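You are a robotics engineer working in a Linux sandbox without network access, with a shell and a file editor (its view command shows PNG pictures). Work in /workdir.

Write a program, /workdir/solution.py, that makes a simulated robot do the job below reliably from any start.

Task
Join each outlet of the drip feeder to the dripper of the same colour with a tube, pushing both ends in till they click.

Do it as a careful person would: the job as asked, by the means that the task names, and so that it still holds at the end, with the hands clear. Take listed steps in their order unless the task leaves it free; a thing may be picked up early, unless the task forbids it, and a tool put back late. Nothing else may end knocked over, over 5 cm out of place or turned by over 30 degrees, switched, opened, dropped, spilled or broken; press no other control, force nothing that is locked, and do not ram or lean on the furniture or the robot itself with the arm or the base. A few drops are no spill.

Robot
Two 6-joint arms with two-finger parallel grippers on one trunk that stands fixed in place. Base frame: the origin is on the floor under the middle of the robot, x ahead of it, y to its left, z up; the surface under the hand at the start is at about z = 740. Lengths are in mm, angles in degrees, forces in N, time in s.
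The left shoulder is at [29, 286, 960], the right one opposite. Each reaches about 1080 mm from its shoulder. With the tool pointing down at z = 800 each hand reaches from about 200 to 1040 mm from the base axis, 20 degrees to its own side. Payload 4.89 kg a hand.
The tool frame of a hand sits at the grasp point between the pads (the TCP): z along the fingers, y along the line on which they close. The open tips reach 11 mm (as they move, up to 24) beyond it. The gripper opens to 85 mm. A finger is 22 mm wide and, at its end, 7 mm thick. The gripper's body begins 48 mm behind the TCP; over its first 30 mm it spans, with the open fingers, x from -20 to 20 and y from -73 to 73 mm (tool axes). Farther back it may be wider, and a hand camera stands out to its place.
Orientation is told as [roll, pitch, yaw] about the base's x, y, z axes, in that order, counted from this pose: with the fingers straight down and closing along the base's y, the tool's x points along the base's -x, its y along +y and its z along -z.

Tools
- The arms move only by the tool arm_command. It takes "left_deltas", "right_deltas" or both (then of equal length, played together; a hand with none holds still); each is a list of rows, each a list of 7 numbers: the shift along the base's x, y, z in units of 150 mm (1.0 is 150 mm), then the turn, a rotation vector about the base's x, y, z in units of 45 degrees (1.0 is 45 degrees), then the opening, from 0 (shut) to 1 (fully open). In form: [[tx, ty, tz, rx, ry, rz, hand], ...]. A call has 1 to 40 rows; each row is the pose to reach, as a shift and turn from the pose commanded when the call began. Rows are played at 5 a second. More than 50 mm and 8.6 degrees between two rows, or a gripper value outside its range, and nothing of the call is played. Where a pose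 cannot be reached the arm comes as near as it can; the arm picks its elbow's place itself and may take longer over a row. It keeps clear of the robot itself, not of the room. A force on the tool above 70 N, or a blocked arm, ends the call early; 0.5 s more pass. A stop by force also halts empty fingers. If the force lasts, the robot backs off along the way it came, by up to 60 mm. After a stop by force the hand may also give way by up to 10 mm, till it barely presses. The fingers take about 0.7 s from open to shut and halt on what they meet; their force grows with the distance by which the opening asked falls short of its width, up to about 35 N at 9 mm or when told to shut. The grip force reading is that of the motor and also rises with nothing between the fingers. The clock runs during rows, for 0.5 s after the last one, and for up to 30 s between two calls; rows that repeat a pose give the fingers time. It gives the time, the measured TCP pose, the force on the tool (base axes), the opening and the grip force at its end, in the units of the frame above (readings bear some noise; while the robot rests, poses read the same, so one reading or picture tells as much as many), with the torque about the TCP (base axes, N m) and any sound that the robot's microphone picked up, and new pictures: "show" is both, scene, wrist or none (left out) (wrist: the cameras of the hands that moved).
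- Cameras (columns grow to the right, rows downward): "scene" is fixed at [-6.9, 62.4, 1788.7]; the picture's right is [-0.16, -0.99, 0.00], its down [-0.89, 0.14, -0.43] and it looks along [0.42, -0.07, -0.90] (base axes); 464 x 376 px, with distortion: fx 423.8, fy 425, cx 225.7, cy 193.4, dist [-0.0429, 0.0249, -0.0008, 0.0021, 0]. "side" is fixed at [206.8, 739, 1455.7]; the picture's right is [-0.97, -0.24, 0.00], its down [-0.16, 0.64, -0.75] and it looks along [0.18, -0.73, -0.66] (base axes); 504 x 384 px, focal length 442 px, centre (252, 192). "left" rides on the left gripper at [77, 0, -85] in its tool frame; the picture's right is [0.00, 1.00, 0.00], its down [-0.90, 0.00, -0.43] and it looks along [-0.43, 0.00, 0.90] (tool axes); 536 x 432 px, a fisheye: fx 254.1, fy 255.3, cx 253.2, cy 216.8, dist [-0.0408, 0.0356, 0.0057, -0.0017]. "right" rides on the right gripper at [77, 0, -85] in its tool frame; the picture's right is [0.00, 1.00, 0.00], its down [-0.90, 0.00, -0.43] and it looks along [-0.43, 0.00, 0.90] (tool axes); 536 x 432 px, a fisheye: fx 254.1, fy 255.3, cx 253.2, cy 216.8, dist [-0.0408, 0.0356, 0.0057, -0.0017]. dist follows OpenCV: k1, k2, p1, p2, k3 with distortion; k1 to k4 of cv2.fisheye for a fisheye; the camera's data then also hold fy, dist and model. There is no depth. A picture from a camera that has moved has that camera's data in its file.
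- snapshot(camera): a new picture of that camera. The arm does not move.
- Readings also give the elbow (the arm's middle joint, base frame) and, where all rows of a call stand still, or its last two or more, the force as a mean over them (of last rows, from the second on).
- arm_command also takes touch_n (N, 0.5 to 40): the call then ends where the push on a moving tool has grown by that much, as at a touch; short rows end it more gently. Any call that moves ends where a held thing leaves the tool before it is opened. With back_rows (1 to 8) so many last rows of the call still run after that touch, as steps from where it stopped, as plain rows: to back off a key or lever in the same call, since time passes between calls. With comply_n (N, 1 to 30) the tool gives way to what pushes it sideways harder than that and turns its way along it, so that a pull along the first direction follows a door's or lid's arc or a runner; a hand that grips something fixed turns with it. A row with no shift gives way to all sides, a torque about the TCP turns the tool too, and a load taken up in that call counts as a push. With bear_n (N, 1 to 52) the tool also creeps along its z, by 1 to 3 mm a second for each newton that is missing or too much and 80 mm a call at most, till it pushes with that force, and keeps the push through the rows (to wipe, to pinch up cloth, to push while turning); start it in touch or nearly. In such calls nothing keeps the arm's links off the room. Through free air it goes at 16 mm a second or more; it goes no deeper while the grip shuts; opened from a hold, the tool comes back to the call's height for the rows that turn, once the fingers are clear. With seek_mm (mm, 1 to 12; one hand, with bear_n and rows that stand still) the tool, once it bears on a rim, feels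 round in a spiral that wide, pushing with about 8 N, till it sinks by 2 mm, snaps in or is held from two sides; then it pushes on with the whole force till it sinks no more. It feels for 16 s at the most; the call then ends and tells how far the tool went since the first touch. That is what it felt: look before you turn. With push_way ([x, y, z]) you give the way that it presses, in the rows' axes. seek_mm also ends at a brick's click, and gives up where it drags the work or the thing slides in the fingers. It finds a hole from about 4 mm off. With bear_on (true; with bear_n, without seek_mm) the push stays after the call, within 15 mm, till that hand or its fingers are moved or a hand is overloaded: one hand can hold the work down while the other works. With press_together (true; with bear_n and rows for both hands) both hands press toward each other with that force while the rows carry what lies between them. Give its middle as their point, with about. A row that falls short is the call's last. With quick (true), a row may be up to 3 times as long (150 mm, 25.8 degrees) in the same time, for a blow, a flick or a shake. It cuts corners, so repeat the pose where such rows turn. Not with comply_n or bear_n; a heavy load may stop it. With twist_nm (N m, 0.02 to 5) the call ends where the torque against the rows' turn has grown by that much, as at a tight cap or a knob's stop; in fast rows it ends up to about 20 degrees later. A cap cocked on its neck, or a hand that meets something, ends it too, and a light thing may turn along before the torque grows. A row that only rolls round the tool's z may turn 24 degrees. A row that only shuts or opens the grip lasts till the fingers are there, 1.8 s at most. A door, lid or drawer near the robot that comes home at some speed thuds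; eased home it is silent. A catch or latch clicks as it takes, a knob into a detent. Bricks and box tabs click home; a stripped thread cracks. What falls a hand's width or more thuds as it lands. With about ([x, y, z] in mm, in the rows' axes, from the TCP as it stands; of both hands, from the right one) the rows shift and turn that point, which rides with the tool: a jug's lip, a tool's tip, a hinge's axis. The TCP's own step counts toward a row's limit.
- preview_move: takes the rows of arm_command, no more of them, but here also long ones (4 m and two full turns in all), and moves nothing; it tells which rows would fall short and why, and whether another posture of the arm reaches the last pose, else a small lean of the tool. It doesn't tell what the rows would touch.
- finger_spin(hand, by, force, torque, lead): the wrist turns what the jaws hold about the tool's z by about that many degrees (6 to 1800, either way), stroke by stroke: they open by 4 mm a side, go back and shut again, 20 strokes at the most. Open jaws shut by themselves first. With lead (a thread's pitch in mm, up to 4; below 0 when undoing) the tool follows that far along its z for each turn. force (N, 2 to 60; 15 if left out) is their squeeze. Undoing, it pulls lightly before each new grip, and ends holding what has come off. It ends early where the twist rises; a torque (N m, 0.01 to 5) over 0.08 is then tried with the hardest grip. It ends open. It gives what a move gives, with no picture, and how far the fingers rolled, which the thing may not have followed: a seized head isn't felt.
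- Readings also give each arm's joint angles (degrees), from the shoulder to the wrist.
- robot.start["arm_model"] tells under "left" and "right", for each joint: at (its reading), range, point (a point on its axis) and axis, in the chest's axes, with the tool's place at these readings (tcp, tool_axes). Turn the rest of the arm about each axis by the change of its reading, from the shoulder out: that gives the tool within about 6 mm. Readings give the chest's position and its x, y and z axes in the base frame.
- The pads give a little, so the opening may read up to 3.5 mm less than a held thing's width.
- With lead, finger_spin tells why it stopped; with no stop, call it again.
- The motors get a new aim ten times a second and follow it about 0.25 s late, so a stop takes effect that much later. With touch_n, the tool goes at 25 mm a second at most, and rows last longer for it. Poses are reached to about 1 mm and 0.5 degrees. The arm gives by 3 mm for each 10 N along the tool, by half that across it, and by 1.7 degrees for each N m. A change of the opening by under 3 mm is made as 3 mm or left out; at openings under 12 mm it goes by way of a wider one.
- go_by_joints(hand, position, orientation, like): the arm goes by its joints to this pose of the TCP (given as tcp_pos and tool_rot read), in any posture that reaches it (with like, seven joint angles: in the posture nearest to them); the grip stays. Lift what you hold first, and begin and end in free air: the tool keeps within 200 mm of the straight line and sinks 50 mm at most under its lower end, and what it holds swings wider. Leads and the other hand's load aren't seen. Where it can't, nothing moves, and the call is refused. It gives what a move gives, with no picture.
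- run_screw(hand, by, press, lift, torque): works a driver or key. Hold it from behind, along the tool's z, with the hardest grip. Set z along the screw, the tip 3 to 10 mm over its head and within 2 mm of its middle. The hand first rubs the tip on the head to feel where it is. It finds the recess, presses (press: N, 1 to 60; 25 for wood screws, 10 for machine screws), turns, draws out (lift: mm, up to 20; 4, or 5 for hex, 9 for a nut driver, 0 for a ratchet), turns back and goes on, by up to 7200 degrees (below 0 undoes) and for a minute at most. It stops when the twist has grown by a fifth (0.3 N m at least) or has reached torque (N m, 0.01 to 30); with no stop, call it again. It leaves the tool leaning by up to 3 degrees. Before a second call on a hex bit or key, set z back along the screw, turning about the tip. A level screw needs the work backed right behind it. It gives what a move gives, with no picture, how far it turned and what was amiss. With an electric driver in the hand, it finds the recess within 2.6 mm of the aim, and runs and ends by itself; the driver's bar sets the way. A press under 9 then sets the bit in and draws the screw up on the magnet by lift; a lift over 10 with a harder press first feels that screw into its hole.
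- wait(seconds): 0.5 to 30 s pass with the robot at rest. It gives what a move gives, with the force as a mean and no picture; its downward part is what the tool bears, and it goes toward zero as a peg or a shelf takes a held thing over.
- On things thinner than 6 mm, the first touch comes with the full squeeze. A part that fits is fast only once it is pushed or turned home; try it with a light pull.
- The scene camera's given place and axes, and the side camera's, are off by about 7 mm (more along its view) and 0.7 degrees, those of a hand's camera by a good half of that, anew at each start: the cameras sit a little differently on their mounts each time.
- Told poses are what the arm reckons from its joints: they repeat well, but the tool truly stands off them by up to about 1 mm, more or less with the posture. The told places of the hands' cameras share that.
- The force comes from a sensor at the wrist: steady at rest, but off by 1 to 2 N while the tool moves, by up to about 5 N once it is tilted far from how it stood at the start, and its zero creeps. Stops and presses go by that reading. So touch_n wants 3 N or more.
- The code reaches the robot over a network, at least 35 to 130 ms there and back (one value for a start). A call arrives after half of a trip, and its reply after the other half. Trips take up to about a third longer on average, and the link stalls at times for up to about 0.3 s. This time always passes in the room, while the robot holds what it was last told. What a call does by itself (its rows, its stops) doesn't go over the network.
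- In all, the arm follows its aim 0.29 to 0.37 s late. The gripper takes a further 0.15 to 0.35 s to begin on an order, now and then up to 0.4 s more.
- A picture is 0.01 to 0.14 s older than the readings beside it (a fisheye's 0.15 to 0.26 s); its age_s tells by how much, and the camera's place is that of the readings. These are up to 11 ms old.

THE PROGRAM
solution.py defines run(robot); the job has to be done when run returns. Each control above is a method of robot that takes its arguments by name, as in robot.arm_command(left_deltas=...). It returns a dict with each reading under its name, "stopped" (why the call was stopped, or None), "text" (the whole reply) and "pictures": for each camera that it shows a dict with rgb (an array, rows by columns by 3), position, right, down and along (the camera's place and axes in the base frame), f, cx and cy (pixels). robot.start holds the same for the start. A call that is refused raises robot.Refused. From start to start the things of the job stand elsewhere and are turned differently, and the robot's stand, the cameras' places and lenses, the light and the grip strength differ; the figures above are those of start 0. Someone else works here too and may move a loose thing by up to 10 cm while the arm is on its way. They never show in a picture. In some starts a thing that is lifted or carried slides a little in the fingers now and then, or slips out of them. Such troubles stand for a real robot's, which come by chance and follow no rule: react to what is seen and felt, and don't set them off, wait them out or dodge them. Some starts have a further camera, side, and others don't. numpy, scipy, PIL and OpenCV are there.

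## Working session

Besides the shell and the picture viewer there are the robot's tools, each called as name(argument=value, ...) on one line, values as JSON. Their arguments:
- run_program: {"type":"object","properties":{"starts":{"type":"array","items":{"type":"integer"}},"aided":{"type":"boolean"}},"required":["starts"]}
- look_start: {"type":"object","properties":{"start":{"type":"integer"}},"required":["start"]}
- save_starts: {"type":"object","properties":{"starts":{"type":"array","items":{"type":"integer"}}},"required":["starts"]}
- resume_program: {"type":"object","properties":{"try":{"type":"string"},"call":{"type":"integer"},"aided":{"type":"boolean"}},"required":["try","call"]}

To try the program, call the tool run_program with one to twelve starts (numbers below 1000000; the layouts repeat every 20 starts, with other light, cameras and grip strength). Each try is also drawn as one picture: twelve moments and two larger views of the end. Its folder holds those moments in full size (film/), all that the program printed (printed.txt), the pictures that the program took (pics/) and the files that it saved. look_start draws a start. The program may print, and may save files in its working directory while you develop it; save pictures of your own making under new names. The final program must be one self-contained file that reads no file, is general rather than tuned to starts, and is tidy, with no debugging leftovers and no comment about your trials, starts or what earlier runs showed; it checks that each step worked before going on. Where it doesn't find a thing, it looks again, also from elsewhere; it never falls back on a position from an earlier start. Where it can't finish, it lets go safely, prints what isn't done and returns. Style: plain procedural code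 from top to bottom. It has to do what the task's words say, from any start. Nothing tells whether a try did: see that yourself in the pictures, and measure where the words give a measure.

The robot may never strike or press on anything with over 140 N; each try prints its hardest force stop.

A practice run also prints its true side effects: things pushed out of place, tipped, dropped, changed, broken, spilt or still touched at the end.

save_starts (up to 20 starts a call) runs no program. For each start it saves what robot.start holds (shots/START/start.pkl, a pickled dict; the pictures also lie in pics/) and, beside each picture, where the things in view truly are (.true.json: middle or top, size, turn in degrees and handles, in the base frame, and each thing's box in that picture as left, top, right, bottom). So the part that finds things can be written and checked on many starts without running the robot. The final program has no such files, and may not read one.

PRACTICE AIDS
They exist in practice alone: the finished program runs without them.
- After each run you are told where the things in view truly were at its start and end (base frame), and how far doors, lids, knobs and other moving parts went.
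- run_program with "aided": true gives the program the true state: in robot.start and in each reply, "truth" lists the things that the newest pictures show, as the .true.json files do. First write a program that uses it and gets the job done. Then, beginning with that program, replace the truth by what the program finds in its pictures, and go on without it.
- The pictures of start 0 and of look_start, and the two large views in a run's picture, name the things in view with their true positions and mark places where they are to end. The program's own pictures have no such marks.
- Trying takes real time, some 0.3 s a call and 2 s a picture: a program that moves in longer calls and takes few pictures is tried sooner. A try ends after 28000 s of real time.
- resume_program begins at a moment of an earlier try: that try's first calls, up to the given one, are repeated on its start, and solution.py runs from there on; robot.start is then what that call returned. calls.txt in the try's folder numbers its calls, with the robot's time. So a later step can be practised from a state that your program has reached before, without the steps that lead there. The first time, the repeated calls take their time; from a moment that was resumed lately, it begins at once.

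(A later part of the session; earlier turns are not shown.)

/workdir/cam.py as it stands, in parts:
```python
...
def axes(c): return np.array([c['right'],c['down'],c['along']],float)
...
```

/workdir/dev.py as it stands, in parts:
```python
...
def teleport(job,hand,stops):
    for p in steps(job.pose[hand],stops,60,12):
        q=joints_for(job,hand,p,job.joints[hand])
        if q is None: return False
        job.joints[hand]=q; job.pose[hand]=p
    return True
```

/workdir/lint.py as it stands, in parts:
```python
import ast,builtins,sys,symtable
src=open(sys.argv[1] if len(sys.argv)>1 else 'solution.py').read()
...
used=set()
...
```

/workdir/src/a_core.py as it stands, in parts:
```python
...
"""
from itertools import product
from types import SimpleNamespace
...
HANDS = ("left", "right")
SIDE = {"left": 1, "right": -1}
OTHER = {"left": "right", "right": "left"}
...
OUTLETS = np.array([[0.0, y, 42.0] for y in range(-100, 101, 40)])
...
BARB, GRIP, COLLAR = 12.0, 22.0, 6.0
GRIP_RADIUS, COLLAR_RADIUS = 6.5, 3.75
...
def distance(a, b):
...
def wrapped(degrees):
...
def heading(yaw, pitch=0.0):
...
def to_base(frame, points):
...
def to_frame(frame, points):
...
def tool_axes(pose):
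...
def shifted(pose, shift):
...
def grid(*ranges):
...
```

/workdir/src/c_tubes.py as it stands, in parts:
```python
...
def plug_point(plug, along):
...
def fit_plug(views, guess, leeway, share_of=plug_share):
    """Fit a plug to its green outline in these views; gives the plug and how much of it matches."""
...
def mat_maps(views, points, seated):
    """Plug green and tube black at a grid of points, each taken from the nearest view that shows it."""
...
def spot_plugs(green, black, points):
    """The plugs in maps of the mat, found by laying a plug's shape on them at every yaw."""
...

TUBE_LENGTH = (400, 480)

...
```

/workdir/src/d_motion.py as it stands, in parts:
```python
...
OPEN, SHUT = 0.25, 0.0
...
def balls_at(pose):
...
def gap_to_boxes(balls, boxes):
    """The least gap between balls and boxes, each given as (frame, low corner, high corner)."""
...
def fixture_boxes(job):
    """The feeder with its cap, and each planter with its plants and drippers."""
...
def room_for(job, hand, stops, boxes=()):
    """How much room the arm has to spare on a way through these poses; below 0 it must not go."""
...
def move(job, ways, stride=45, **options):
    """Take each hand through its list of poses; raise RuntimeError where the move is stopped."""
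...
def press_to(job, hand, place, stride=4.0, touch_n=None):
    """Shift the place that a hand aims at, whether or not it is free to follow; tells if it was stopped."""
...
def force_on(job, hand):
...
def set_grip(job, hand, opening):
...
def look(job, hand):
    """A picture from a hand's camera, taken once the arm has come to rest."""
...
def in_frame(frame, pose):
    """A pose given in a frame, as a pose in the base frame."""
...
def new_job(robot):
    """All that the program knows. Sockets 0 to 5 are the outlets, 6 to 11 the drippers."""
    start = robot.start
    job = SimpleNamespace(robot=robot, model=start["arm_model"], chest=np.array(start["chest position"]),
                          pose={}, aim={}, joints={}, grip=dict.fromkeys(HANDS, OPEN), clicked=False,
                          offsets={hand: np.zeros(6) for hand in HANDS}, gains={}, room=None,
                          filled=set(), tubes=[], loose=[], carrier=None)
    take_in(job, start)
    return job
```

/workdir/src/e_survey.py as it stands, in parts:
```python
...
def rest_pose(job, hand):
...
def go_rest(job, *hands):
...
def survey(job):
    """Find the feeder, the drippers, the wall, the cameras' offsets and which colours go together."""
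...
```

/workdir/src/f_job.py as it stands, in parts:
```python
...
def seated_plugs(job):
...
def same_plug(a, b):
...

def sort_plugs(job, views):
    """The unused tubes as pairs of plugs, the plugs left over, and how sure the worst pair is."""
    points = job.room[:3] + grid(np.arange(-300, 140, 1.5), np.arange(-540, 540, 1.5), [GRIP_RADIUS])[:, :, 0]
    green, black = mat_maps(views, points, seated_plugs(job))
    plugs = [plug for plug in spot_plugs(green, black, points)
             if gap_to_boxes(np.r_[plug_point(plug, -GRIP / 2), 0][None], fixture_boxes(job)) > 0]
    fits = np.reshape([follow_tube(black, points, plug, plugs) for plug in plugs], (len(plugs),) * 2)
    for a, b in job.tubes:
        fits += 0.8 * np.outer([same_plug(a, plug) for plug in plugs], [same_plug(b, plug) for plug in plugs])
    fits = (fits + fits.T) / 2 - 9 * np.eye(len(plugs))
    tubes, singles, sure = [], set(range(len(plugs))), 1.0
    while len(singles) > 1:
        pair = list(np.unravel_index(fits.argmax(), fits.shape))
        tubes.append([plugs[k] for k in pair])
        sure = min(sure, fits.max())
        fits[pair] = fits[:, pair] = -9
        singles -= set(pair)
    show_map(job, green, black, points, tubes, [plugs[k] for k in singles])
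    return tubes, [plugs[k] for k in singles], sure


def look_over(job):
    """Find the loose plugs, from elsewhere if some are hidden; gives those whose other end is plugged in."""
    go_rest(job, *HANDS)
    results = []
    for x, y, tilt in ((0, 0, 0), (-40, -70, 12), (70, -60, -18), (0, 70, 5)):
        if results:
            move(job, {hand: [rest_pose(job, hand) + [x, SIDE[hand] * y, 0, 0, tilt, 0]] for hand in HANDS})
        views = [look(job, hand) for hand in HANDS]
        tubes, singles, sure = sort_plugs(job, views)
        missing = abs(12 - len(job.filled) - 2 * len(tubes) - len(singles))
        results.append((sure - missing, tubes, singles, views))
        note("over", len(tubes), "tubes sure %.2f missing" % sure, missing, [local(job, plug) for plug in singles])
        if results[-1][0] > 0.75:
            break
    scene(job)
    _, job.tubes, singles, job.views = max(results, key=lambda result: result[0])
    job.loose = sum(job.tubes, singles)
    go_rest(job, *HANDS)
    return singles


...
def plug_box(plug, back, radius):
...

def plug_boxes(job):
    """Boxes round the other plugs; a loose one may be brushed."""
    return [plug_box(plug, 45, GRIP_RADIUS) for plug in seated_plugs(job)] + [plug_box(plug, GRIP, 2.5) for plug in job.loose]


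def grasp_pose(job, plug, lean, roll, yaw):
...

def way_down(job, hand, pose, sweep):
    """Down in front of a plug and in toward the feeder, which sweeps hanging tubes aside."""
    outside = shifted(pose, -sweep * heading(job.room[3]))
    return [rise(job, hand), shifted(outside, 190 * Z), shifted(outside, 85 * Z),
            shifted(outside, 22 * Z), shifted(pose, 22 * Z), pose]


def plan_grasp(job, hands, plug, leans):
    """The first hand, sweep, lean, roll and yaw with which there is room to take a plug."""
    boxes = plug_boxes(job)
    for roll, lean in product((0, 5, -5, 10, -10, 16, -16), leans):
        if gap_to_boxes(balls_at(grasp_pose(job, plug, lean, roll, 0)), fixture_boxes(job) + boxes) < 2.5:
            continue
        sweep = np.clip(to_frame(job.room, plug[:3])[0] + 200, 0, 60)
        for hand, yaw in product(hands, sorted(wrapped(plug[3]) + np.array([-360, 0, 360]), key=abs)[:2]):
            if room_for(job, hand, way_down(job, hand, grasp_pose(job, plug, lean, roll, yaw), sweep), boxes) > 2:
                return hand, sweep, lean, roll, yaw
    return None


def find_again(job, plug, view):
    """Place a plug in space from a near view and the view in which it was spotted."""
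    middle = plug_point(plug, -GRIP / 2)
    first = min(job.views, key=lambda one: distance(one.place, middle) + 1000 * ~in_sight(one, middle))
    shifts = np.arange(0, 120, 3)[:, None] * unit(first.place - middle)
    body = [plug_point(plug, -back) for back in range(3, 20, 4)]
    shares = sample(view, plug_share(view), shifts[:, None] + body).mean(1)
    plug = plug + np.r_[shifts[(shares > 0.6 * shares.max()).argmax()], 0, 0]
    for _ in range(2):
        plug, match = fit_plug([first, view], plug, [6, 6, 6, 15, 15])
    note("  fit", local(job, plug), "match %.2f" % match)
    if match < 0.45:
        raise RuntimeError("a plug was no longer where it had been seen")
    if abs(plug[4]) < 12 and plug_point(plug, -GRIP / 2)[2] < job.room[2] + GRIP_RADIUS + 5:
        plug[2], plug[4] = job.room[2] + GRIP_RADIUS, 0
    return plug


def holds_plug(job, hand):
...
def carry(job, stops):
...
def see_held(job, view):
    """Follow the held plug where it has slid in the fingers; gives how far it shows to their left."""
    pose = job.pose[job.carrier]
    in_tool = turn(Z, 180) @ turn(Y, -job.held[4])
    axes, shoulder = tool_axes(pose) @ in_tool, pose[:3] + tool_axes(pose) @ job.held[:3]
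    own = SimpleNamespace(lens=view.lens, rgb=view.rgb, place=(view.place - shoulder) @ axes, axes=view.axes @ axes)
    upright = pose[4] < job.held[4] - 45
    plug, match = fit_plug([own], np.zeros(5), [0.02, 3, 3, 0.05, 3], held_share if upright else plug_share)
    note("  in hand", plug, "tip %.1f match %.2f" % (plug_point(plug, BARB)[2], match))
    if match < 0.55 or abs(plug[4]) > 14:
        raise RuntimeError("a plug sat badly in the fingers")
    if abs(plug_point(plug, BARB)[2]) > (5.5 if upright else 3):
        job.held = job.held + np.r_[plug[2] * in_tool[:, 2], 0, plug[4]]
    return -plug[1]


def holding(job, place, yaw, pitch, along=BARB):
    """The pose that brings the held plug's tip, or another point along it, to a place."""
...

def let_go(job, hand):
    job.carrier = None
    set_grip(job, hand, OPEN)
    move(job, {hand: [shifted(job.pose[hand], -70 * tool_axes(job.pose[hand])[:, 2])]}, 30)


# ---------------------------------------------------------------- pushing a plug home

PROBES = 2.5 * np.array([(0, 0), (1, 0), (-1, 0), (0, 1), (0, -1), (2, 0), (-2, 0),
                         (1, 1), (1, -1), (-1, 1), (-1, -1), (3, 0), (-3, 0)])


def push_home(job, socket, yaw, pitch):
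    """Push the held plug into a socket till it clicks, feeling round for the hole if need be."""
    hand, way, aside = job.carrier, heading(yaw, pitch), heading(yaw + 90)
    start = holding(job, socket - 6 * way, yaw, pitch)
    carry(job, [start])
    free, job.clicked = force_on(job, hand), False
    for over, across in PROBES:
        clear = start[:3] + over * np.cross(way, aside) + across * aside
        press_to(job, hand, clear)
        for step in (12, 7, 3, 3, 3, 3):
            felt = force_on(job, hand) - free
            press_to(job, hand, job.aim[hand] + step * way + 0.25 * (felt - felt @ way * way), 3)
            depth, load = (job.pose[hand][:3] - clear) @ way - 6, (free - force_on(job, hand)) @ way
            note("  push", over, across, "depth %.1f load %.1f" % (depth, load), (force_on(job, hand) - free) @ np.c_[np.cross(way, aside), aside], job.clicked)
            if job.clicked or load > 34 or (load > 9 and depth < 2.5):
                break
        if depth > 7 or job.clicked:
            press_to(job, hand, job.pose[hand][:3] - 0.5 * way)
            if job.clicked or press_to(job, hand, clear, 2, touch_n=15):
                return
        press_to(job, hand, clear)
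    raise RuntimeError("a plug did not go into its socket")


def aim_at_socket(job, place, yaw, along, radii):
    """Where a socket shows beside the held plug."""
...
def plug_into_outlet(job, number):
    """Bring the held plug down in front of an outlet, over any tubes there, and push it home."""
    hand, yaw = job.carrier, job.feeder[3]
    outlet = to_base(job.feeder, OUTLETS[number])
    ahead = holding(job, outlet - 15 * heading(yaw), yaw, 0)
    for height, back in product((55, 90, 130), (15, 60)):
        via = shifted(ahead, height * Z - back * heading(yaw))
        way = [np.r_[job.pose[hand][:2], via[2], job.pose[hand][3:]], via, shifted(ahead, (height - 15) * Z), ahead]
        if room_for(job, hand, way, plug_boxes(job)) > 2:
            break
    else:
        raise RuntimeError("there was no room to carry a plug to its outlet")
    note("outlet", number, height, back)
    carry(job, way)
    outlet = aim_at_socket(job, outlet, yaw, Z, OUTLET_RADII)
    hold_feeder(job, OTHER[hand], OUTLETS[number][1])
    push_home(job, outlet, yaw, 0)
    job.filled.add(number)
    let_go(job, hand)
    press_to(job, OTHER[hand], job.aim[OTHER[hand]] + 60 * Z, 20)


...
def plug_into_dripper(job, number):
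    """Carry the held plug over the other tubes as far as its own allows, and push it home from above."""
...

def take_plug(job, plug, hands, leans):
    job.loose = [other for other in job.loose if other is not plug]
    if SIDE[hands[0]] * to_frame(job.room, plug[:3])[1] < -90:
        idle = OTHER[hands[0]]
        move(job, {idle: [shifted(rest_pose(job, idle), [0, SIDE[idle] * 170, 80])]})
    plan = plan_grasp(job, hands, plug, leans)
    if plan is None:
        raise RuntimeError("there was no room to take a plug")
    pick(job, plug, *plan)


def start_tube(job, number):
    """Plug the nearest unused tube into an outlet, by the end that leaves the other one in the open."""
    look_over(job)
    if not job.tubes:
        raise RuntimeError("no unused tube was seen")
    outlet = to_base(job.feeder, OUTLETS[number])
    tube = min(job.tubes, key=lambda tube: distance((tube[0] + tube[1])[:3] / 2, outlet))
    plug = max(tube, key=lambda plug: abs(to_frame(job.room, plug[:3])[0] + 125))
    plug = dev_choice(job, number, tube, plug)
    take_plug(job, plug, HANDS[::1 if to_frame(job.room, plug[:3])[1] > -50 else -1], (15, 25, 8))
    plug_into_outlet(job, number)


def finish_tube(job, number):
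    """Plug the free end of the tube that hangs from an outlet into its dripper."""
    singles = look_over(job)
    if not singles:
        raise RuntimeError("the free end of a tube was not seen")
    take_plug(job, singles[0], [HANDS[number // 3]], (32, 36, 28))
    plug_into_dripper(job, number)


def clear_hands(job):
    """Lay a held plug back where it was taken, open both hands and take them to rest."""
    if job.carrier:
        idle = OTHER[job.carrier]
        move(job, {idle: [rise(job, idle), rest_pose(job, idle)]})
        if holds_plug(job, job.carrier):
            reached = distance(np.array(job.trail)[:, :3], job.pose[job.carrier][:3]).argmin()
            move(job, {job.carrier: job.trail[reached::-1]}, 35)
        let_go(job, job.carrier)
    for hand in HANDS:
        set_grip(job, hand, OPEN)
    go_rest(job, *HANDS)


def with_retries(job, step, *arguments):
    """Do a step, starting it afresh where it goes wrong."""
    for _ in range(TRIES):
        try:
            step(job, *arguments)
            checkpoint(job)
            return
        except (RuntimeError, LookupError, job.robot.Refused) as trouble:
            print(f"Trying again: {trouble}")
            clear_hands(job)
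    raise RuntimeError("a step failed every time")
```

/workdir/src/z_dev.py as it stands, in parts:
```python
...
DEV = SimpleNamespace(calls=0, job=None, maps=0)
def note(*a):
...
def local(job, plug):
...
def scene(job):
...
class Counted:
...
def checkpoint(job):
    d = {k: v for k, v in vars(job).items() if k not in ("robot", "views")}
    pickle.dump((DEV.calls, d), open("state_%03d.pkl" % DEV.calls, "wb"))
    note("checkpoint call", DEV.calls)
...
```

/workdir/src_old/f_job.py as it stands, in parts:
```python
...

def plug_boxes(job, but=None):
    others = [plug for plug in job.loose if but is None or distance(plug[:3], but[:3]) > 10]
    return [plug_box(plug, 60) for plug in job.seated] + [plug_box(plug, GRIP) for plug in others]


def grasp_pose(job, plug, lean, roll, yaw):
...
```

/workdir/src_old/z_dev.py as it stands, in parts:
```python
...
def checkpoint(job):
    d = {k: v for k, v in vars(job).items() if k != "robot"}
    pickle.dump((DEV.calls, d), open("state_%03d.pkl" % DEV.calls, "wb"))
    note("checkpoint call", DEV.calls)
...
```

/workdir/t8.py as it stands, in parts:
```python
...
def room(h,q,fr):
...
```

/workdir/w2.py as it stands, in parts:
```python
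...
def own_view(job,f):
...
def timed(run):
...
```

View /workdir/v/a.png

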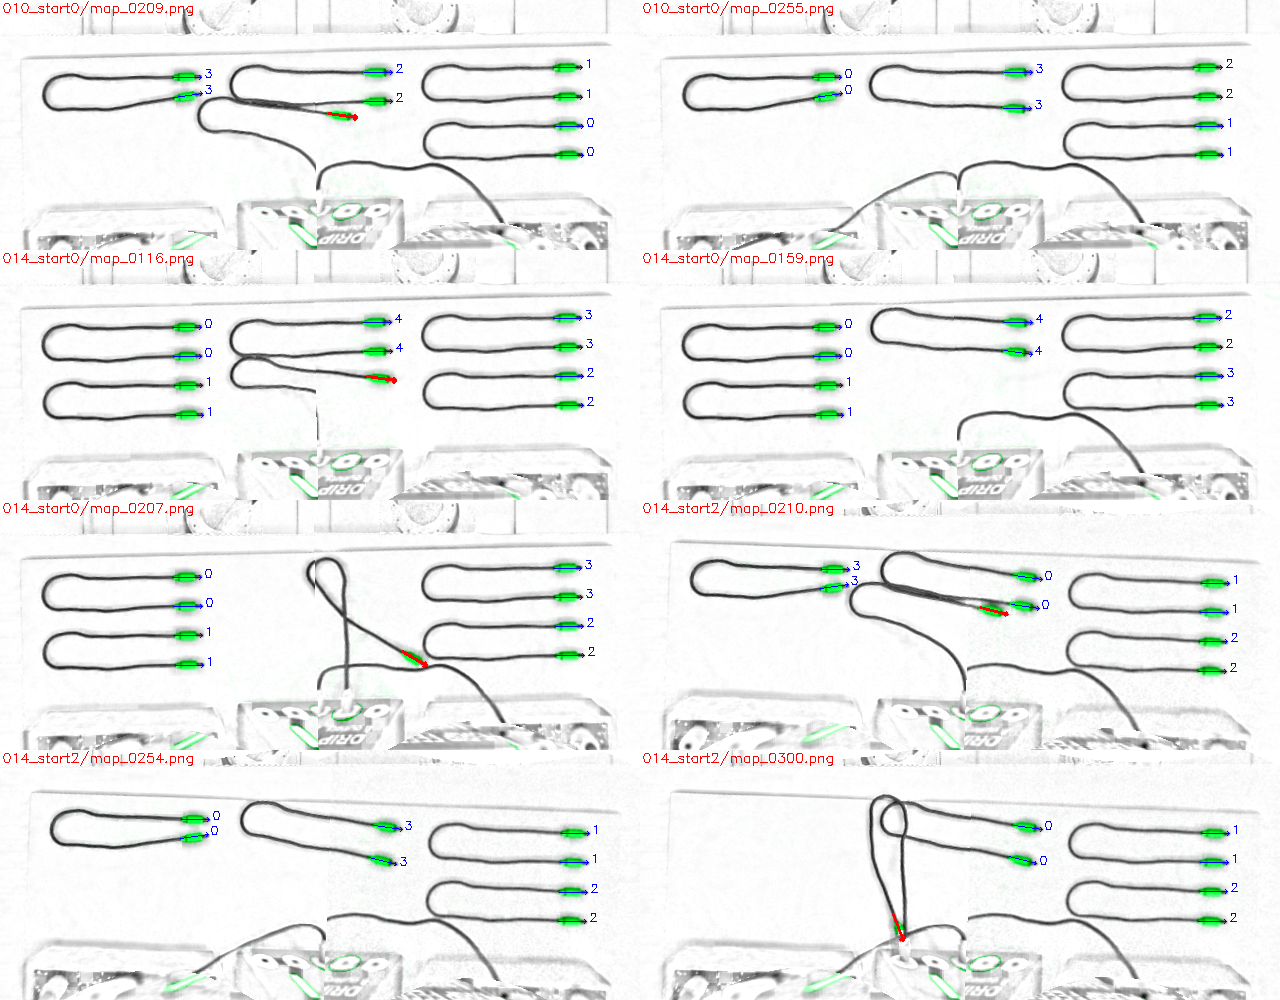

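```bash
cd /workdir && cat > ed.py <<'EOF'
import re
def sub(path, a, b, n=1):
    path='/workdir/src/'+path if not path.startswith('/') else path
    s=open(path).read(); assert a in s,(path,a); open(path,'w').write(s.replace(a,b) if n==0 else s.replace(a,b,n))
def setdef(path, name, text):
    """replace a top-level def"""
    path='/workdir/src/'+path
    s=open(path).read()
    m=re.search(r'^def %s\(.*?(?=^\S|\Z)'%name, s, re.S|re.M); 
    m=re.search(r'^def %s\([^\n]*\n(?:[ \t][^\n]*\n|\n)*'%name, s, re.M); assert m,name
    open(path,'w').write(s[:m.start()]+(text.strip('\n')+'\n\n\n' if text.strip() else '')+s[m.end():])
EOF
python3 - <<'EOF'
from ed import *
setdef('c_tubes.py','follow_tube','''
def tube_paths(black, points, plug):
    """The likeliest paths of the tube from a plug's tail and their scores, one stride longer each time."""
    spacing, bends = distance(points[0, 0], points[0, 1]), np.radians(np.arange(-24, 25, 6))
    paths, totals = np.r_[plug_point(plug, -GRIP - COLLAR)[:2], np.radians(plug[3] + 180)][None, None], np.zeros(1)
    for count in range(1, TUBE_STRIDES[1]):
        yaws = (paths[:, -1, 2:] + bends).ravel()
        places = np.repeat(paths[:, -1, :2], len(bends), 0) + STRIDE * np.c_[np.cos(yaws), np.sin(yaws)]
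        cells = ((places - points[0, 0, :2]) / spacing)[None, :, ::-1].astype(np.float32)
        darkness = np.minimum(cv2.remap(black, cells, None, cv2.INTER_LINEAR)[0] / 0.6, 1)
        totals = (totals[:, None] - 3 * bends ** 2).ravel() + darkness
        order = np.argsort(-totals)
        kinds = np.c_[places // 3, np.degrees(yaws) % 360 // 12][order] @ [1e6, 1e3, 1]
        keep = order[np.sort(np.unique(kinds, return_index=True)[1])[:150]]
        paths, totals = np.hstack([paths[keep // len(bends)], np.c_[places, yaws][keep, None]]), totals[keep]
        yield paths, totals / count


def follow_tube(black, points, plug, others):
    """For each other plug, how well a whole tube leads there from this one, and along which path."""
    found = [(0.0, None)] * len(others)
    tails = [plug_point(other, -GRIP - COLLAR)[:2] for other in others]
    for paths, scores in islice(tube_paths(black, points, plug), TUBE_STRIDES[0], None):
        for k, other in enumerate(others):
            arrived = (distance(paths[:, -1, :2], tails[k]) < 7) & (np.cos(paths[:, -1, 2] - np.radians(other[3])) > 0.7)
            if (arrived * scores).max() > found[k][0]:
                found[k] = scores[arrived.argmax()], paths[arrived.argmax()]
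    return found
''')
sub('c_tubes.py','TUBE_LENGTH = (400, 480)','STRIDE, TUBE_STRIDES = 6.0, (66, 80)')
sub('a_core.py','from itertools import product','from itertools import islice, product')
setdef('f_job.py','sort_plugs','''
def sort_plugs(job, views):
    """What lies on the mat: unused tubes (two plugs and a path each), and plugs left over."""
    points = job.room[:3] + grid(np.arange(-300, 140, 1.5), np.arange(-540, 540, 1.5), [GRIP_RADIUS])[:, :, 0]
    green, black = mat_maps(views, points, seated_plugs(job))
    plugs = [plug for plug in spot_plugs(green, black, points)
             if gap_to_boxes(np.r_[plug_point(plug, -GRIP / 2), 0][None], fixture_boxes(job)) > 0]
    found = [follow_tube(black, points, plug, plugs) for plug in plugs]
    fits = np.reshape([fit for row in found for fit, _ in row], (len(plugs), len(plugs)))
    for a, b, _ in job.mat.tubes:
        fits += 0.8 * np.outer([same_plug(a, plug) for plug in plugs], [same_plug(b, plug) for plug in plugs])
    both = (fits + fits.T) / 2 - 9 * np.eye(len(plugs))
    mat = SimpleNamespace(views=views, points=points, black=black, plugs=plugs, tubes=[], sure=1.0)
    singles = set(range(len(plugs)))
    while len(singles) > 1:
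        pair = np.unravel_index(both.argmax(), both.shape)
        a, b = max(pair, pair[::-1], key=lambda ends: found[ends[0]][ends[1]][0])
        mat.tubes.append((plugs[a], plugs[b], found[a][b][1]))
        mat.sure = min(mat.sure, both.max())
        both[[a, b]] = both[:, [a, b]] = -9
        singles -= {a, b}
    mat.singles = [plugs[k] for k in singles]
    mat.sure -= abs(12 - len(job.filled) - len(plugs))
    show_map(job, green, mat)
    return mat
''')
setdef('f_job.py','look_over','''
def look_over(job):
    """Find what lies on the mat, looking from elsewhere too if a plug is missing or a tube is unclear."""
    go_rest(job, *HANDS)
    mats = []
    for x, y, tilt in ((0, 0, 0), (-40, -70, 12), (70, -60, -18), (0, 70, 5)):
        if mats:
            move(job, {hand: [rest_pose(job, hand) + [x, SIDE[hand] * y, 0, 0, tilt, 0]] for hand in HANDS})
        mats.append(sort_plugs(job, [look(job, hand) for hand in HANDS]))
        note("over", len(mats[-1].tubes), "tubes sure %.2f" % mats[-1].sure, [local(job, plug) for plug in mats[-1].singles])
        if mats[-1].sure > 0.75:
            break
    scene(job)
    job.mat = max(mats, key=lambda mat: mat.sure)
    go_rest(job, *HANDS)
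''')
sub('d_motion.py','filled=set(), tubes=[], loose=[], carrier=None','filled=set(), mat=SimpleNamespace(tubes=[]), carrier=None, dragged=False')
sub('f_job.py','''def plug_boxes(job):
    """Boxes round the other plugs; a loose one may be brushed."""
    return [plug_box(plug, 45, GRIP_RADIUS) for plug in seated_plugs(job)] + [plug_box(plug, GRIP, 2.5) for plug in job.loose]
''','''def plug_boxes(job, but=None):
    """Boxes round the plugs; a loose one may be brushed."""
    return ([plug_box(plug, 45, GRIP_RADIUS) for plug in seated_plugs(job)]
            + [plug_box(plug, GRIP, 2.5) for plug in job.mat.plugs if plug is not but])
''')
sub('f_job.py','''def way_down(job, hand, pose, sweep):
    """Down in front of a plug and in toward the feeder, which sweeps hanging tubes aside."""
''','''def way_down(job, hand, pose):
    """Down in front of a grasp and in toward the feeder, which sweeps hanging tubes aside."""
    sweep = np.clip(to_frame(job.room, pose[:3])[0] + 200, 0, 60)
''')
setdef('f_job.py','plan_grasp','''
def make_way(job, hand, place):
    """Take the other hand aside if this one is to work on its half of the mat."""
    if SIDE[hand] * to_frame(job.room, place)[1] < -70:
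        move(job, {OTHER[hand]: [shifted(rest_pose(job, OTHER[hand]), [0, -SIDE[hand] * 170, 80])]})


def plan_grasp(job, hand, plug, leans):
    """The first lean, roll and yaw with which there is room to take a plug."""
    make_way(job, hand, plug[:3])
    boxes = plug_boxes(job, plug)
    for roll, lean in product((0, 5, -5, 10, -10, 16, -16), leans):
        if gap_to_boxes(balls_at(grasp_pose(job, plug, lean, roll, 0)), fixture_boxes(job) + boxes) > 2.5:
            for yaw in sorted(wrapped(plug[3]) + np.array([-360, 0, 360]), key=abs)[:2]:
                if room_for(job, hand, way_down(job, hand, grasp_pose(job, plug, lean, roll, yaw)), boxes) > 2:
                    return lean, roll, yaw
    return None
''')
sub('f_job.py','min(job.views, key','min(job.mat.views, key')
sub('f_job.py','''    if abs(plug[4]) < 12 and plug_point(plug, -GRIP / 2)[2] < job.room[2] + GRIP_RADIUS + 5:
        plug[2], plug[4] = job.room[2] + GRIP_RADIUS, 0
''','')
setdef('f_job.py','pick','''
def pick(job, hand, plug, stance):
    """Take a plug by its grip and lift it; job.held is the plug in tool axes."""
    note("pick", local(job, plug), hand, *stance)
    job.mat.plugs = [other for other in job.mat.plugs if other is not plug]
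    job.grip[hand] = OPEN
    move(job, {hand: way_down(job, hand, grasp_pose(job, plug, *stance))[:3]})
    far = look(job, hand)
    guess = find_again(job, plug, far)
    move(job, {hand: way_down(job, hand, grasp_pose(job, guess, *stance))[3:5]}, 20)
    near = look(job, hand)
    plug, match = fit_plug([far, near], guess, [6, 6, 6, 15, 15])
    note("  near", local(job, plug), "match %.2f" % match)
    if match < 0.7:
        plug, match = fit_plug([near], plug, [6, 6, 0.3, 15, 1])
        note("  near only", local(job, plug), "match %.2f" % match)
    if match < 0.55:
        raise RuntimeError("a plug was not between the fingers")
    pose = grasp_pose(job, plug, *stance)
    move(job, {hand: [shifted(pose, 16 * Z), pose]}, 9)
    note("  down", job.pose[hand] - pose, force_on(job, hand))
    set_grip(job, hand, SHUT)
    shoulder = (plug[:3] - job.pose[hand][:3]) @ tool_axes(job.pose[hand])
    job.held = np.r_[shoulder * [1, 0, 1], 180, job.pose[hand][4] - plug[4]]
    note("  grip", job.reply[hand + "_width"], "held", job.held, "y %.1f" % shoulder[1])
    if not holds_plug(job, hand):
        raise RuntimeError("the fingers missed a plug")
    job.carrier, job.trail = hand, [shifted(pose, 3 * Z)]
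    carry(job, [shifted(pose, 25 * Z)])
''')
sub('f_job.py','''    if abs(plug_point(plug, BARB)[2]) > (5.5 if upright else 3):
        job.held = job.held + np.r_[plug[2] * in_tool[:, 2], 0, plug[4]]
''','''    plug -= upright * np.array([0, 0, 1.2, 0, 3.5])
    if abs(plug_point(plug, BARB)[2]) > 3.5:
        job.held = job.held + np.r_[plug[2] * in_tool[:, 2], 0, plug[4]]
''')
sub('f_job.py','abs(plug[4]) > 14:','abs(plug[4]) > 17:')
setdef('f_job.py','let_go','''
def let_go(job, hand):
    job.carrier = None
    set_grip(job, hand, OPEN)
    move(job, {hand: [shifted(job.pose[hand], -70 * tool_axes(job.pose[hand])[:, 2])]}, 30)


def drag(job, spots, frame, goal):
    """Take a tube at the first of these spots with room, and move it as from one frame to another."""
    spin, boxes = wrapped(goal[3] - frame[3]), plug_boxes(job)
    for x, y, angle in spots:
        start = np.array([x, y, job.room[2] + 24])
        end = to_base(np.r_[goal[:2], frame[2], goal[3]], to_frame(frame, start))
        hand = "left" if to_frame(job.room, (start + end) / 2)[1] > 0 else "right"
        yaw = wrapped(2 * np.degrees(angle) + spin) / 2 - spin / 2
        start, end = np.r_[start, yaw, 0, 0], np.r_[end, yaw + spin, 0, 0]
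        over = [shifted(start, 25 * Z), shifted(end, 25 * Z), shifted(end, 2 * Z)]
        if gap_to_boxes(balls_at(start), fixture_boxes(job) + boxes) > 5:
            make_way(job, hand, min(start, end, key=lambda pose: SIDE[hand] * pose[1])[:3])
            if room_for(job, hand, way_down(job, hand, start) + over[:2], boxes) > 2:
                break
    else:
        raise RuntimeError("there was no room to take a tube")
    note("drag", hand, to_frame(job.room, start[:3]), to_frame(job.room, end[:3]), "yaw %.0f spin %.0f" % (yaw, spin))
    job.grip[hand] = OPEN
    move(job, {hand: way_down(job, hand, start)[:-1]})
    move(job, {hand: [start]}, 9)
    set_grip(job, hand, SHUT)
    note("  grip", job.reply[hand + "_width"], force_on(job, hand))
    if not 1.2 < job.reply[hand + "_width"] < 7:
        raise RuntimeError("the fingers missed a tube")
    move(job, {hand: over}, 25)
    let_go(job, hand)
''')
setdef('f_job.py','push_home','''
def push_home(job, socket, yaw, pitch):
    """Push the held plug into a socket till it clicks, feeling round for the hole if need be."""
    hand, way, aside = job.carrier, heading(yaw, pitch), heading(yaw + 90)
    start = holding(job, socket - 6 * way, yaw, pitch)
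    carry(job, [start])
    free, job.clicked = force_on(job, hand), False
    for over, across in PROBES:
        clear, depth = start[:3] + over * np.cross(way, aside) + across * aside, 0
        press_to(job, hand, clear)
        for step in (9, 3, 3, 4, 3, 3, 3, 3):
            felt, before = force_on(job, hand) - free, depth
            press_to(job, hand, job.aim[hand] + step * way + 0.25 * (felt - felt @ way * way), 3)
            depth, load = (job.pose[hand][:3] - clear) @ way - 6, (free - force_on(job, hand)) @ way
            note("  push", over, across, "depth %.1f load %.1f" % (depth, load), (force_on(job, hand) - free) @ np.c_[np.cross(way, aside), aside], job.clicked)
            if job.clicked or load > 34 or (load > 6 and depth < min(before + 0.9, 5.5)):
                break
        if job.clicked or depth > 7:
            press_to(job, hand, job.pose[hand][:3] - 0.5 * way)
            if job.clicked or press_to(job, hand, clear, 2, touch_n=15):
                return
            break
        press_to(job, hand, clear)
    raise RuntimeError("a plug did not go into its socket")
''')
sub('f_job.py','''        via = shifted(ahead, height * Z - back * heading(yaw))
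        way = [np.r_[job.pose[hand][:2], via[2], job.pose[hand][3:]], via, shifted(ahead, (height - 15) * Z), ahead]
''','''        via = holding(job, outlet + height * Z - back * heading(yaw), 0.3 * yaw + 0.7 * job.pose[hand][3], 0, -GRIP)
        way = [np.r_[job.pose[hand][:2], via[2], job.pose[hand][3:]], via, shifted(ahead, (height - 10) * Z), ahead]
''')
sub('f_job.py','product((55, 90, 130), (15, 60))','product((50, 90, 130), (55, 90))')
s=open('src/f_job.py').read()
a=s.index('def take_plug'); b=s.index('def clear_hands')
s=s[:a]+'''def start_tube(job, number):
    """Plug the nearest unused tube into an outlet, or first drag it to where that leaves its other end clear.

    A tube lies well when it is folded across the feeder's front with its plugs pointing left.
    """
    outlet = to_base(job.feeder, OUTLETS[number])
    tubes = [tube for tube in job.mat.tubes if tube[2] is not None]
    if not tubes:
        raise RuntimeError("no unused tube was seen")
    a, b, path = min(tubes, key=lambda tube: distance(tube[2][:, :2].mean(0), outlet[:2]))
    middle, bend = (a + b)[:3] / 2, path[len(path) // 2]
    frame = np.r_[middle, np.degrees(np.arctan2(*(middle[:2] - bend[:2])[::-1]))]
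    goal = in_frame(job.room, np.array([-150, to_frame(job.room, outlet)[1] + 40, 0, 90]))
    plug = min(a, b, key=lambda end: to_frame(frame, end[:3])[1])
    ahead, outward, _ = to_frame(goal, middle)
    lies_well = -240 < ahead < 95 and -90 < outward < 45 and abs(wrapped(frame[3] - goal[3])) < 35
    hand = "left" if to_frame(job.room, plug[:3])[1] > -50 else "right"
    stance = plan_grasp(job, hand, plug, (15, 25, 8)) if lies_well or job.dragged else None
    job.dragged = stance is None
    if job.dragged:
        drag(job, sorted(path, key=lambda spot: distance(spot[:2], bend[:2]))[:20], frame, goal)
    else:
        pick(job, hand, plug, stance)
        plug_into_outlet(job, number)


def finish_tube(job, number):
    """Plug the free end of the tube that hangs from an outlet into its dripper, or first drag it clear."""
    if not job.mat.singles:
        raise RuntimeError("the free end of a tube was not seen")
    plug, hand = job.mat.singles[0], HANDS[number // 3]
    stance = plan_grasp(job, hand, plug, (32, 36, 28))
    if stance is None:
        path = next(islice(tube_paths(job.mat.black, job.mat.points, plug), 24, None))[0][0]
        drag(job, path[3::2], plug[:4], in_frame(job.feeder, np.array([-160, OUTLETS[job.outlet_for[number]][1] + 60, 0, 90])))
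    else:
        pick(job, hand, plug, stance)
        plug_into_dripper(job, number)


'''+s[b:]
open('src/f_job.py','w').write(s)
setdef('f_job.py','with_retries','''
def fill(job, socket):
    """Get a plug into a socket, starting afresh whenever something goes wrong."""
    for _ in range(TRIES):
        try:
            look_over(job)
            if socket < 6:
                start_tube(job, socket)
            else:
                finish_tube(job, socket - 6)
        except (RuntimeError, LookupError, job.robot.Refused) as trouble:
            print(f"Trying again: {trouble}")
            dev_trouble()
            clear_hands(job)
        checkpoint(job)
        if socket in job.filled:
            return
    raise RuntimeError("a step failed every time")
''')
setdef('z_dev.py','show_map','''
def show_map(job, g, mat):
    b, P = mat.black, mat.points
    im = np.dstack([255-b*300-g*200, 255-b*300, 255-b*300-g*255]).clip(0, 255).astype(np.uint8).copy()
    c = lambda p: tuple(int(a) for a in ((p[:2]-P[0, 0, :2])/1.5)[::-1])
    for k, t in enumerate(mat.tubes):
        for p in t[:2]: cv2.arrowedLine(im, c(plug_point(p, -30)), c(plug_point(p, 12)), (255, 0, 0), 1); cv2.putText(im, str(k), c(plug_point(p, 16)), 0, .4, (255, 0, 0))
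        if t[2] is not None: cv2.circle(im, c(t[2][len(t[2]) // 2]), 3, (255, 0, 255), -1)
    for p in mat.singles: cv2.arrowedLine(im, c(plug_point(p, -30)), c(plug_point(p, 12)), (0, 0, 255), 2)
    cv2.imwrite("map_%04d.png" % job.reply["t"], im)
def dev_trouble():
    DEV.troubles = getattr(DEV, "troubles", 0) + 1
    if DEV.troubles > MAX_TROUBLES: raise SystemError("too many troubles")
''')
sub('z_dev.py','''if k not in ("robot", "views")}''','''if k != "robot"}
    d["mat"] = SimpleNamespace(tubes=job.mat.tubes)''')
EOF
cat > main.py <<'EOF'
TRIES, MAX_TROUBLES = 4, 2
def run(robot):
    job = DEV.job = new_job(Counted(robot))
    order = (2, 0, 4, 3, 1, 5) if abs(robot.start["left_tcp_pos"][0] - 533.7) < 0.3 else (2, 5, 4, 3, 1, 0)
    try:
        survey(job)
        checkpoint(job)
        for number in order:
            fill(job, job.outlet_for[number])
            fill(job, 6 + number)
        look_over(job)
    except Exception:
        print(traceback.format_exc()[-500:])
    print("." * 2500)
    note("filled", sorted(map(int, job.filled)))
EOF
./build.sh && python3 lint.py
```

```text
1228 solution.py
unused: ['at_height', 'restore', 'run', 'time', 'truth_held']
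unused local truth_near {'job'}
```

```bash
cd /workdir && cat > x1.py <<'EOF'
from w2 import *
import dev,time
job=SimpleNamespace(**pickle.load(open('runs/014_start0/state_106.pkl','rb'))[1])
job.mat=SimpleNamespace(tubes=[]); job.dragged=False
fs=[f for t,f in timed('014_start0') if 153<t<160]; print(fs)
views=[own_view(job,f).full for f in fs[:2]]
dev.show_map=lambda *a:None; dev.note=print; dev.local=lambda j,p: np.r_[to_frame(j.room,p[:3]),p[3]-j.room[3]].round(1)
t=time.time(); job.mat=sort_plugs(job,views); print(time.time()-t,job.mat.sure)
for a,b,p in job.mat.tubes: print(dev.local(job,a),dev.local(job,b),to_frame(job.room,np.r_[p[len(p)//2,:2],0]).round(),len(p))
def mv(job,ways,*a,**k):
    for h,s in ways.items():
        if not teleport(job,h,s): print('unreachable',h)
dev.move=mv
def sg(job,h,o): job.reply[h+'_width']=4.5
dev.set_grip=sg
go_rest(job,*HANDS)
job.mat.tubes=[t for t in job.mat.tubes if to_frame(job.room,t[0][:3])[1]>300]
t=time.time(); start_tube(job,5); print(time.time()-t)
EOF
python3 x1.py
```

```text
['runs/014_start0/pics/130_left.png', 'runs/014_start0/pics/132_right.png']
1.7890348434448242 0.9388356645306135
[-145.8 -186.4    6.5   88.5] [-189.3 -185.3    6.5   88.5] [-168. -412. -749.] 71
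[ -57.2 -185.6    6.5   88.5] [-102.2 -186.     6.5   88.5] [ -80. -412. -749.] 71
[-144.8  385.3    6.5   88.5] [-188.3  384.9    6.5   88.5] [-171.  158. -749.] 72
[-57.8 384.6   6.5  88.5] [-101.3  385.7    6.5   88.5] [ -84.  158. -749.] 72
[-189.5  101.3    6.5   88.5] [-143.1  100.1    6.5   81. ] [-190. -127. -749.] 72
drag left [-84.17864316 158.18152076  24.        ] [-150.          -87.00649215   24.        ] yaw -0 spin 1
  grip 4.5 [ 2.1 -0.1  0.4]
0.1783609390258789
```

run_program(starts=[0,2])

```text
start 0: the program ran to its end; ended at 457 s after 303 calls; force stops 0; side effects: none; picture: runs/015_start0/film.png
truly, at the start (base frame, mm): drip tube middle [371.0, 228.0, 752.0]; tube end middle [346.0, 352.0, 755.0], turned 42.0 degrees; tube end middle [390.0, 353.0, 755.0], turned 33.0 degrees; drip tube middle [377.0, -57.0, 752.0]; tube end middle [352.0, 67.0, 755.0], turned 42.0 degrees; tube end middle [396.0, 68.0, 755.0], turned 33.0 degrees; drip tube middle [384.0, -342.0, 752.0]; tube end middle [359.0, -218.0, 755.0], turned 42.0 degrees; tube end middle [403.0, -217.0, 755.0], turned 33.0 degrees; drip tube middle [459.0, 230.0, 752.0]; tube end middle [434.0, 354.0, 755.0], turned 42.0 degrees; tube end middle [478.0, 355.0, 755.0], turned 33.0 degrees; drip tube middle [465.0, -55.0, 752.0]; tube end middle [440.0, 69.0, 755.0], turned 42.0 degrees; tube end middle [484.0, 70.0, 755.0], turned 33.0 degrees; drip tube middle [472.0, -340.0, 752.0]
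truly, at the end (base frame, mm): drip tube middle [371.0, 228.0, 752.0]; tube end middle [346.0, 352.0, 756.0], turned 15.0 degrees; tube end middle [390.0, 353.0, 756.0], turned 13.0 degrees; drip tube middle [462.0, 123.0, 851.0]; tube end middle [570.0, 185.0, 840.0], turned -102.0 degrees; tube end middle [535.0, 40.0, 791.0], turned 137.0 degrees; drip tube middle [403.0, -165.0, 761.0]; tube end middle [265.0, -93.0, 730.0], turned -23.0 degrees; tube end middle [536.0, -80.0, 791.0], turned 23.0 degrees; drip tube middle [459.0, 230.0, 752.0]; tube end middle [434.0, 354.0, 756.0], turned 14.0 degrees; tube end middle [478.0, 355.0, 755.0], turned 18.0 degrees; drip tube middle [504.0, 177.0, 831.0]; tube end middle [566.0, 345.0, 839.0], turned -107.0 degrees; tube end middle [535.0, 1.0, 791.0], turned 85.0 degrees; drip tube middle [537.0, -260.0, 804.0]
................................................................................................................................................................................................................................................................................................................................................................................................................................................................................................................................................................................................................................................................................................................................................................................................................................................................................................................................................................................................................................................................................................................................................................................................................................................................................................................................................................................................................................................................................................................................................................................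...............................................................................................................................................................................................................................................................................................................................................................................................................................................................................................................................................................................................................................................................................................................................................................................................................................................................................................................................................................................
  456 filled [0, 1, 3, 4, 6, 8, 10]

start 2: the program ran to its end; ended at 414 s after 282 calls; force stops 0; side effects: none; picture: runs/015_start2/film.png
truly, at the start (base frame, mm): drip tube middle [467.0, 89.0, 752.0]; tube end middle [450.0, 214.0, 755.0], turned 38.0 degrees; tube end middle [494.0, 213.0, 755.0], turned 30.0 degrees; drip tube middle [455.0, -196.0, 752.0]; tube end middle [439.0, -70.0, 755.0], turned 38.0 degrees; tube end middle [483.0, -72.0, 755.0], turned 30.0 degrees; drip tube middle [444.0, -481.0, 752.0]; tube end middle [427.0, -355.0, 755.0], turned 38.0 degrees; tube end middle [471.0, -357.0, 755.0], turned 30.0 degrees; drip tube middle [555.0, 85.0, 752.0]; tube end middle [538.0, 211.0, 755.0], turned 38.0 degrees; tube end middle [582.0, 209.0, 755.0], turned 30.0 degrees; drip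 tube middle [543.0, -199.0, 752.0]; tube end middle [527.0, -74.0, 755.0], turned 38.0 degrees; tube end middle [571.0, -76.0, 755.0], turned 30.0 degrees; drip tube middle [532.0, -484.0, 752.0]
truly, at the end (base frame, mm): drip tube middle [467.0, 89.0, 752.0]; tube end middle [450.0, 214.0, 756.0], turned 21.0 degrees; tube end middle [494.0, 213.0, 756.0], turned 22.0 degrees; drip tube middle [632.0, -369.0, 823.0]; tube end middle [641.0, -534.0, 840.0], turned -77.0 degrees; tube end middle [615.0, -190.0, 791.0], turned 85.0 degrees; drip tube middle [443.0, -481.0, 752.0]; tube end middle [427.0, -356.0, 760.0], turned 83.0 degrees; tube end middle [464.0, -357.0, 756.0], turned 94.0 degrees; drip tube middle [555.0, 85.0, 752.0]; tube end middle [538.0, 211.0, 756.0], turned 21.0 degrees; tube end middle [582.0, 209.0, 756.0], turned 22.0 degrees; drip tube middle [597.0, 30.0, 839.0]; tube end middle [669.0, 194.0, 839.0], turned -107.0 degrees; tube end middle [617.0, -148.0, 791.0], turned 87.0 degrees; drip tube middle [594.0, -408.0, 814.0]
........................................................................................................................................................................................................................................................................................................................................................................................................................................................................................................................................................................................................................................................................................................................................................................................................................................................................................................................................................................................................................................................................................................................................................................................................................................................................................................................................................................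.........................................................................................................................................................................................................................................................................................................................................................................................................................................................................................................................................................................................................................................................................................................................................................................................................................................................................................................................................................................................................................................................................................................................................................................................
  414 filled [0, 2, 3, 8, 10, 11]
```

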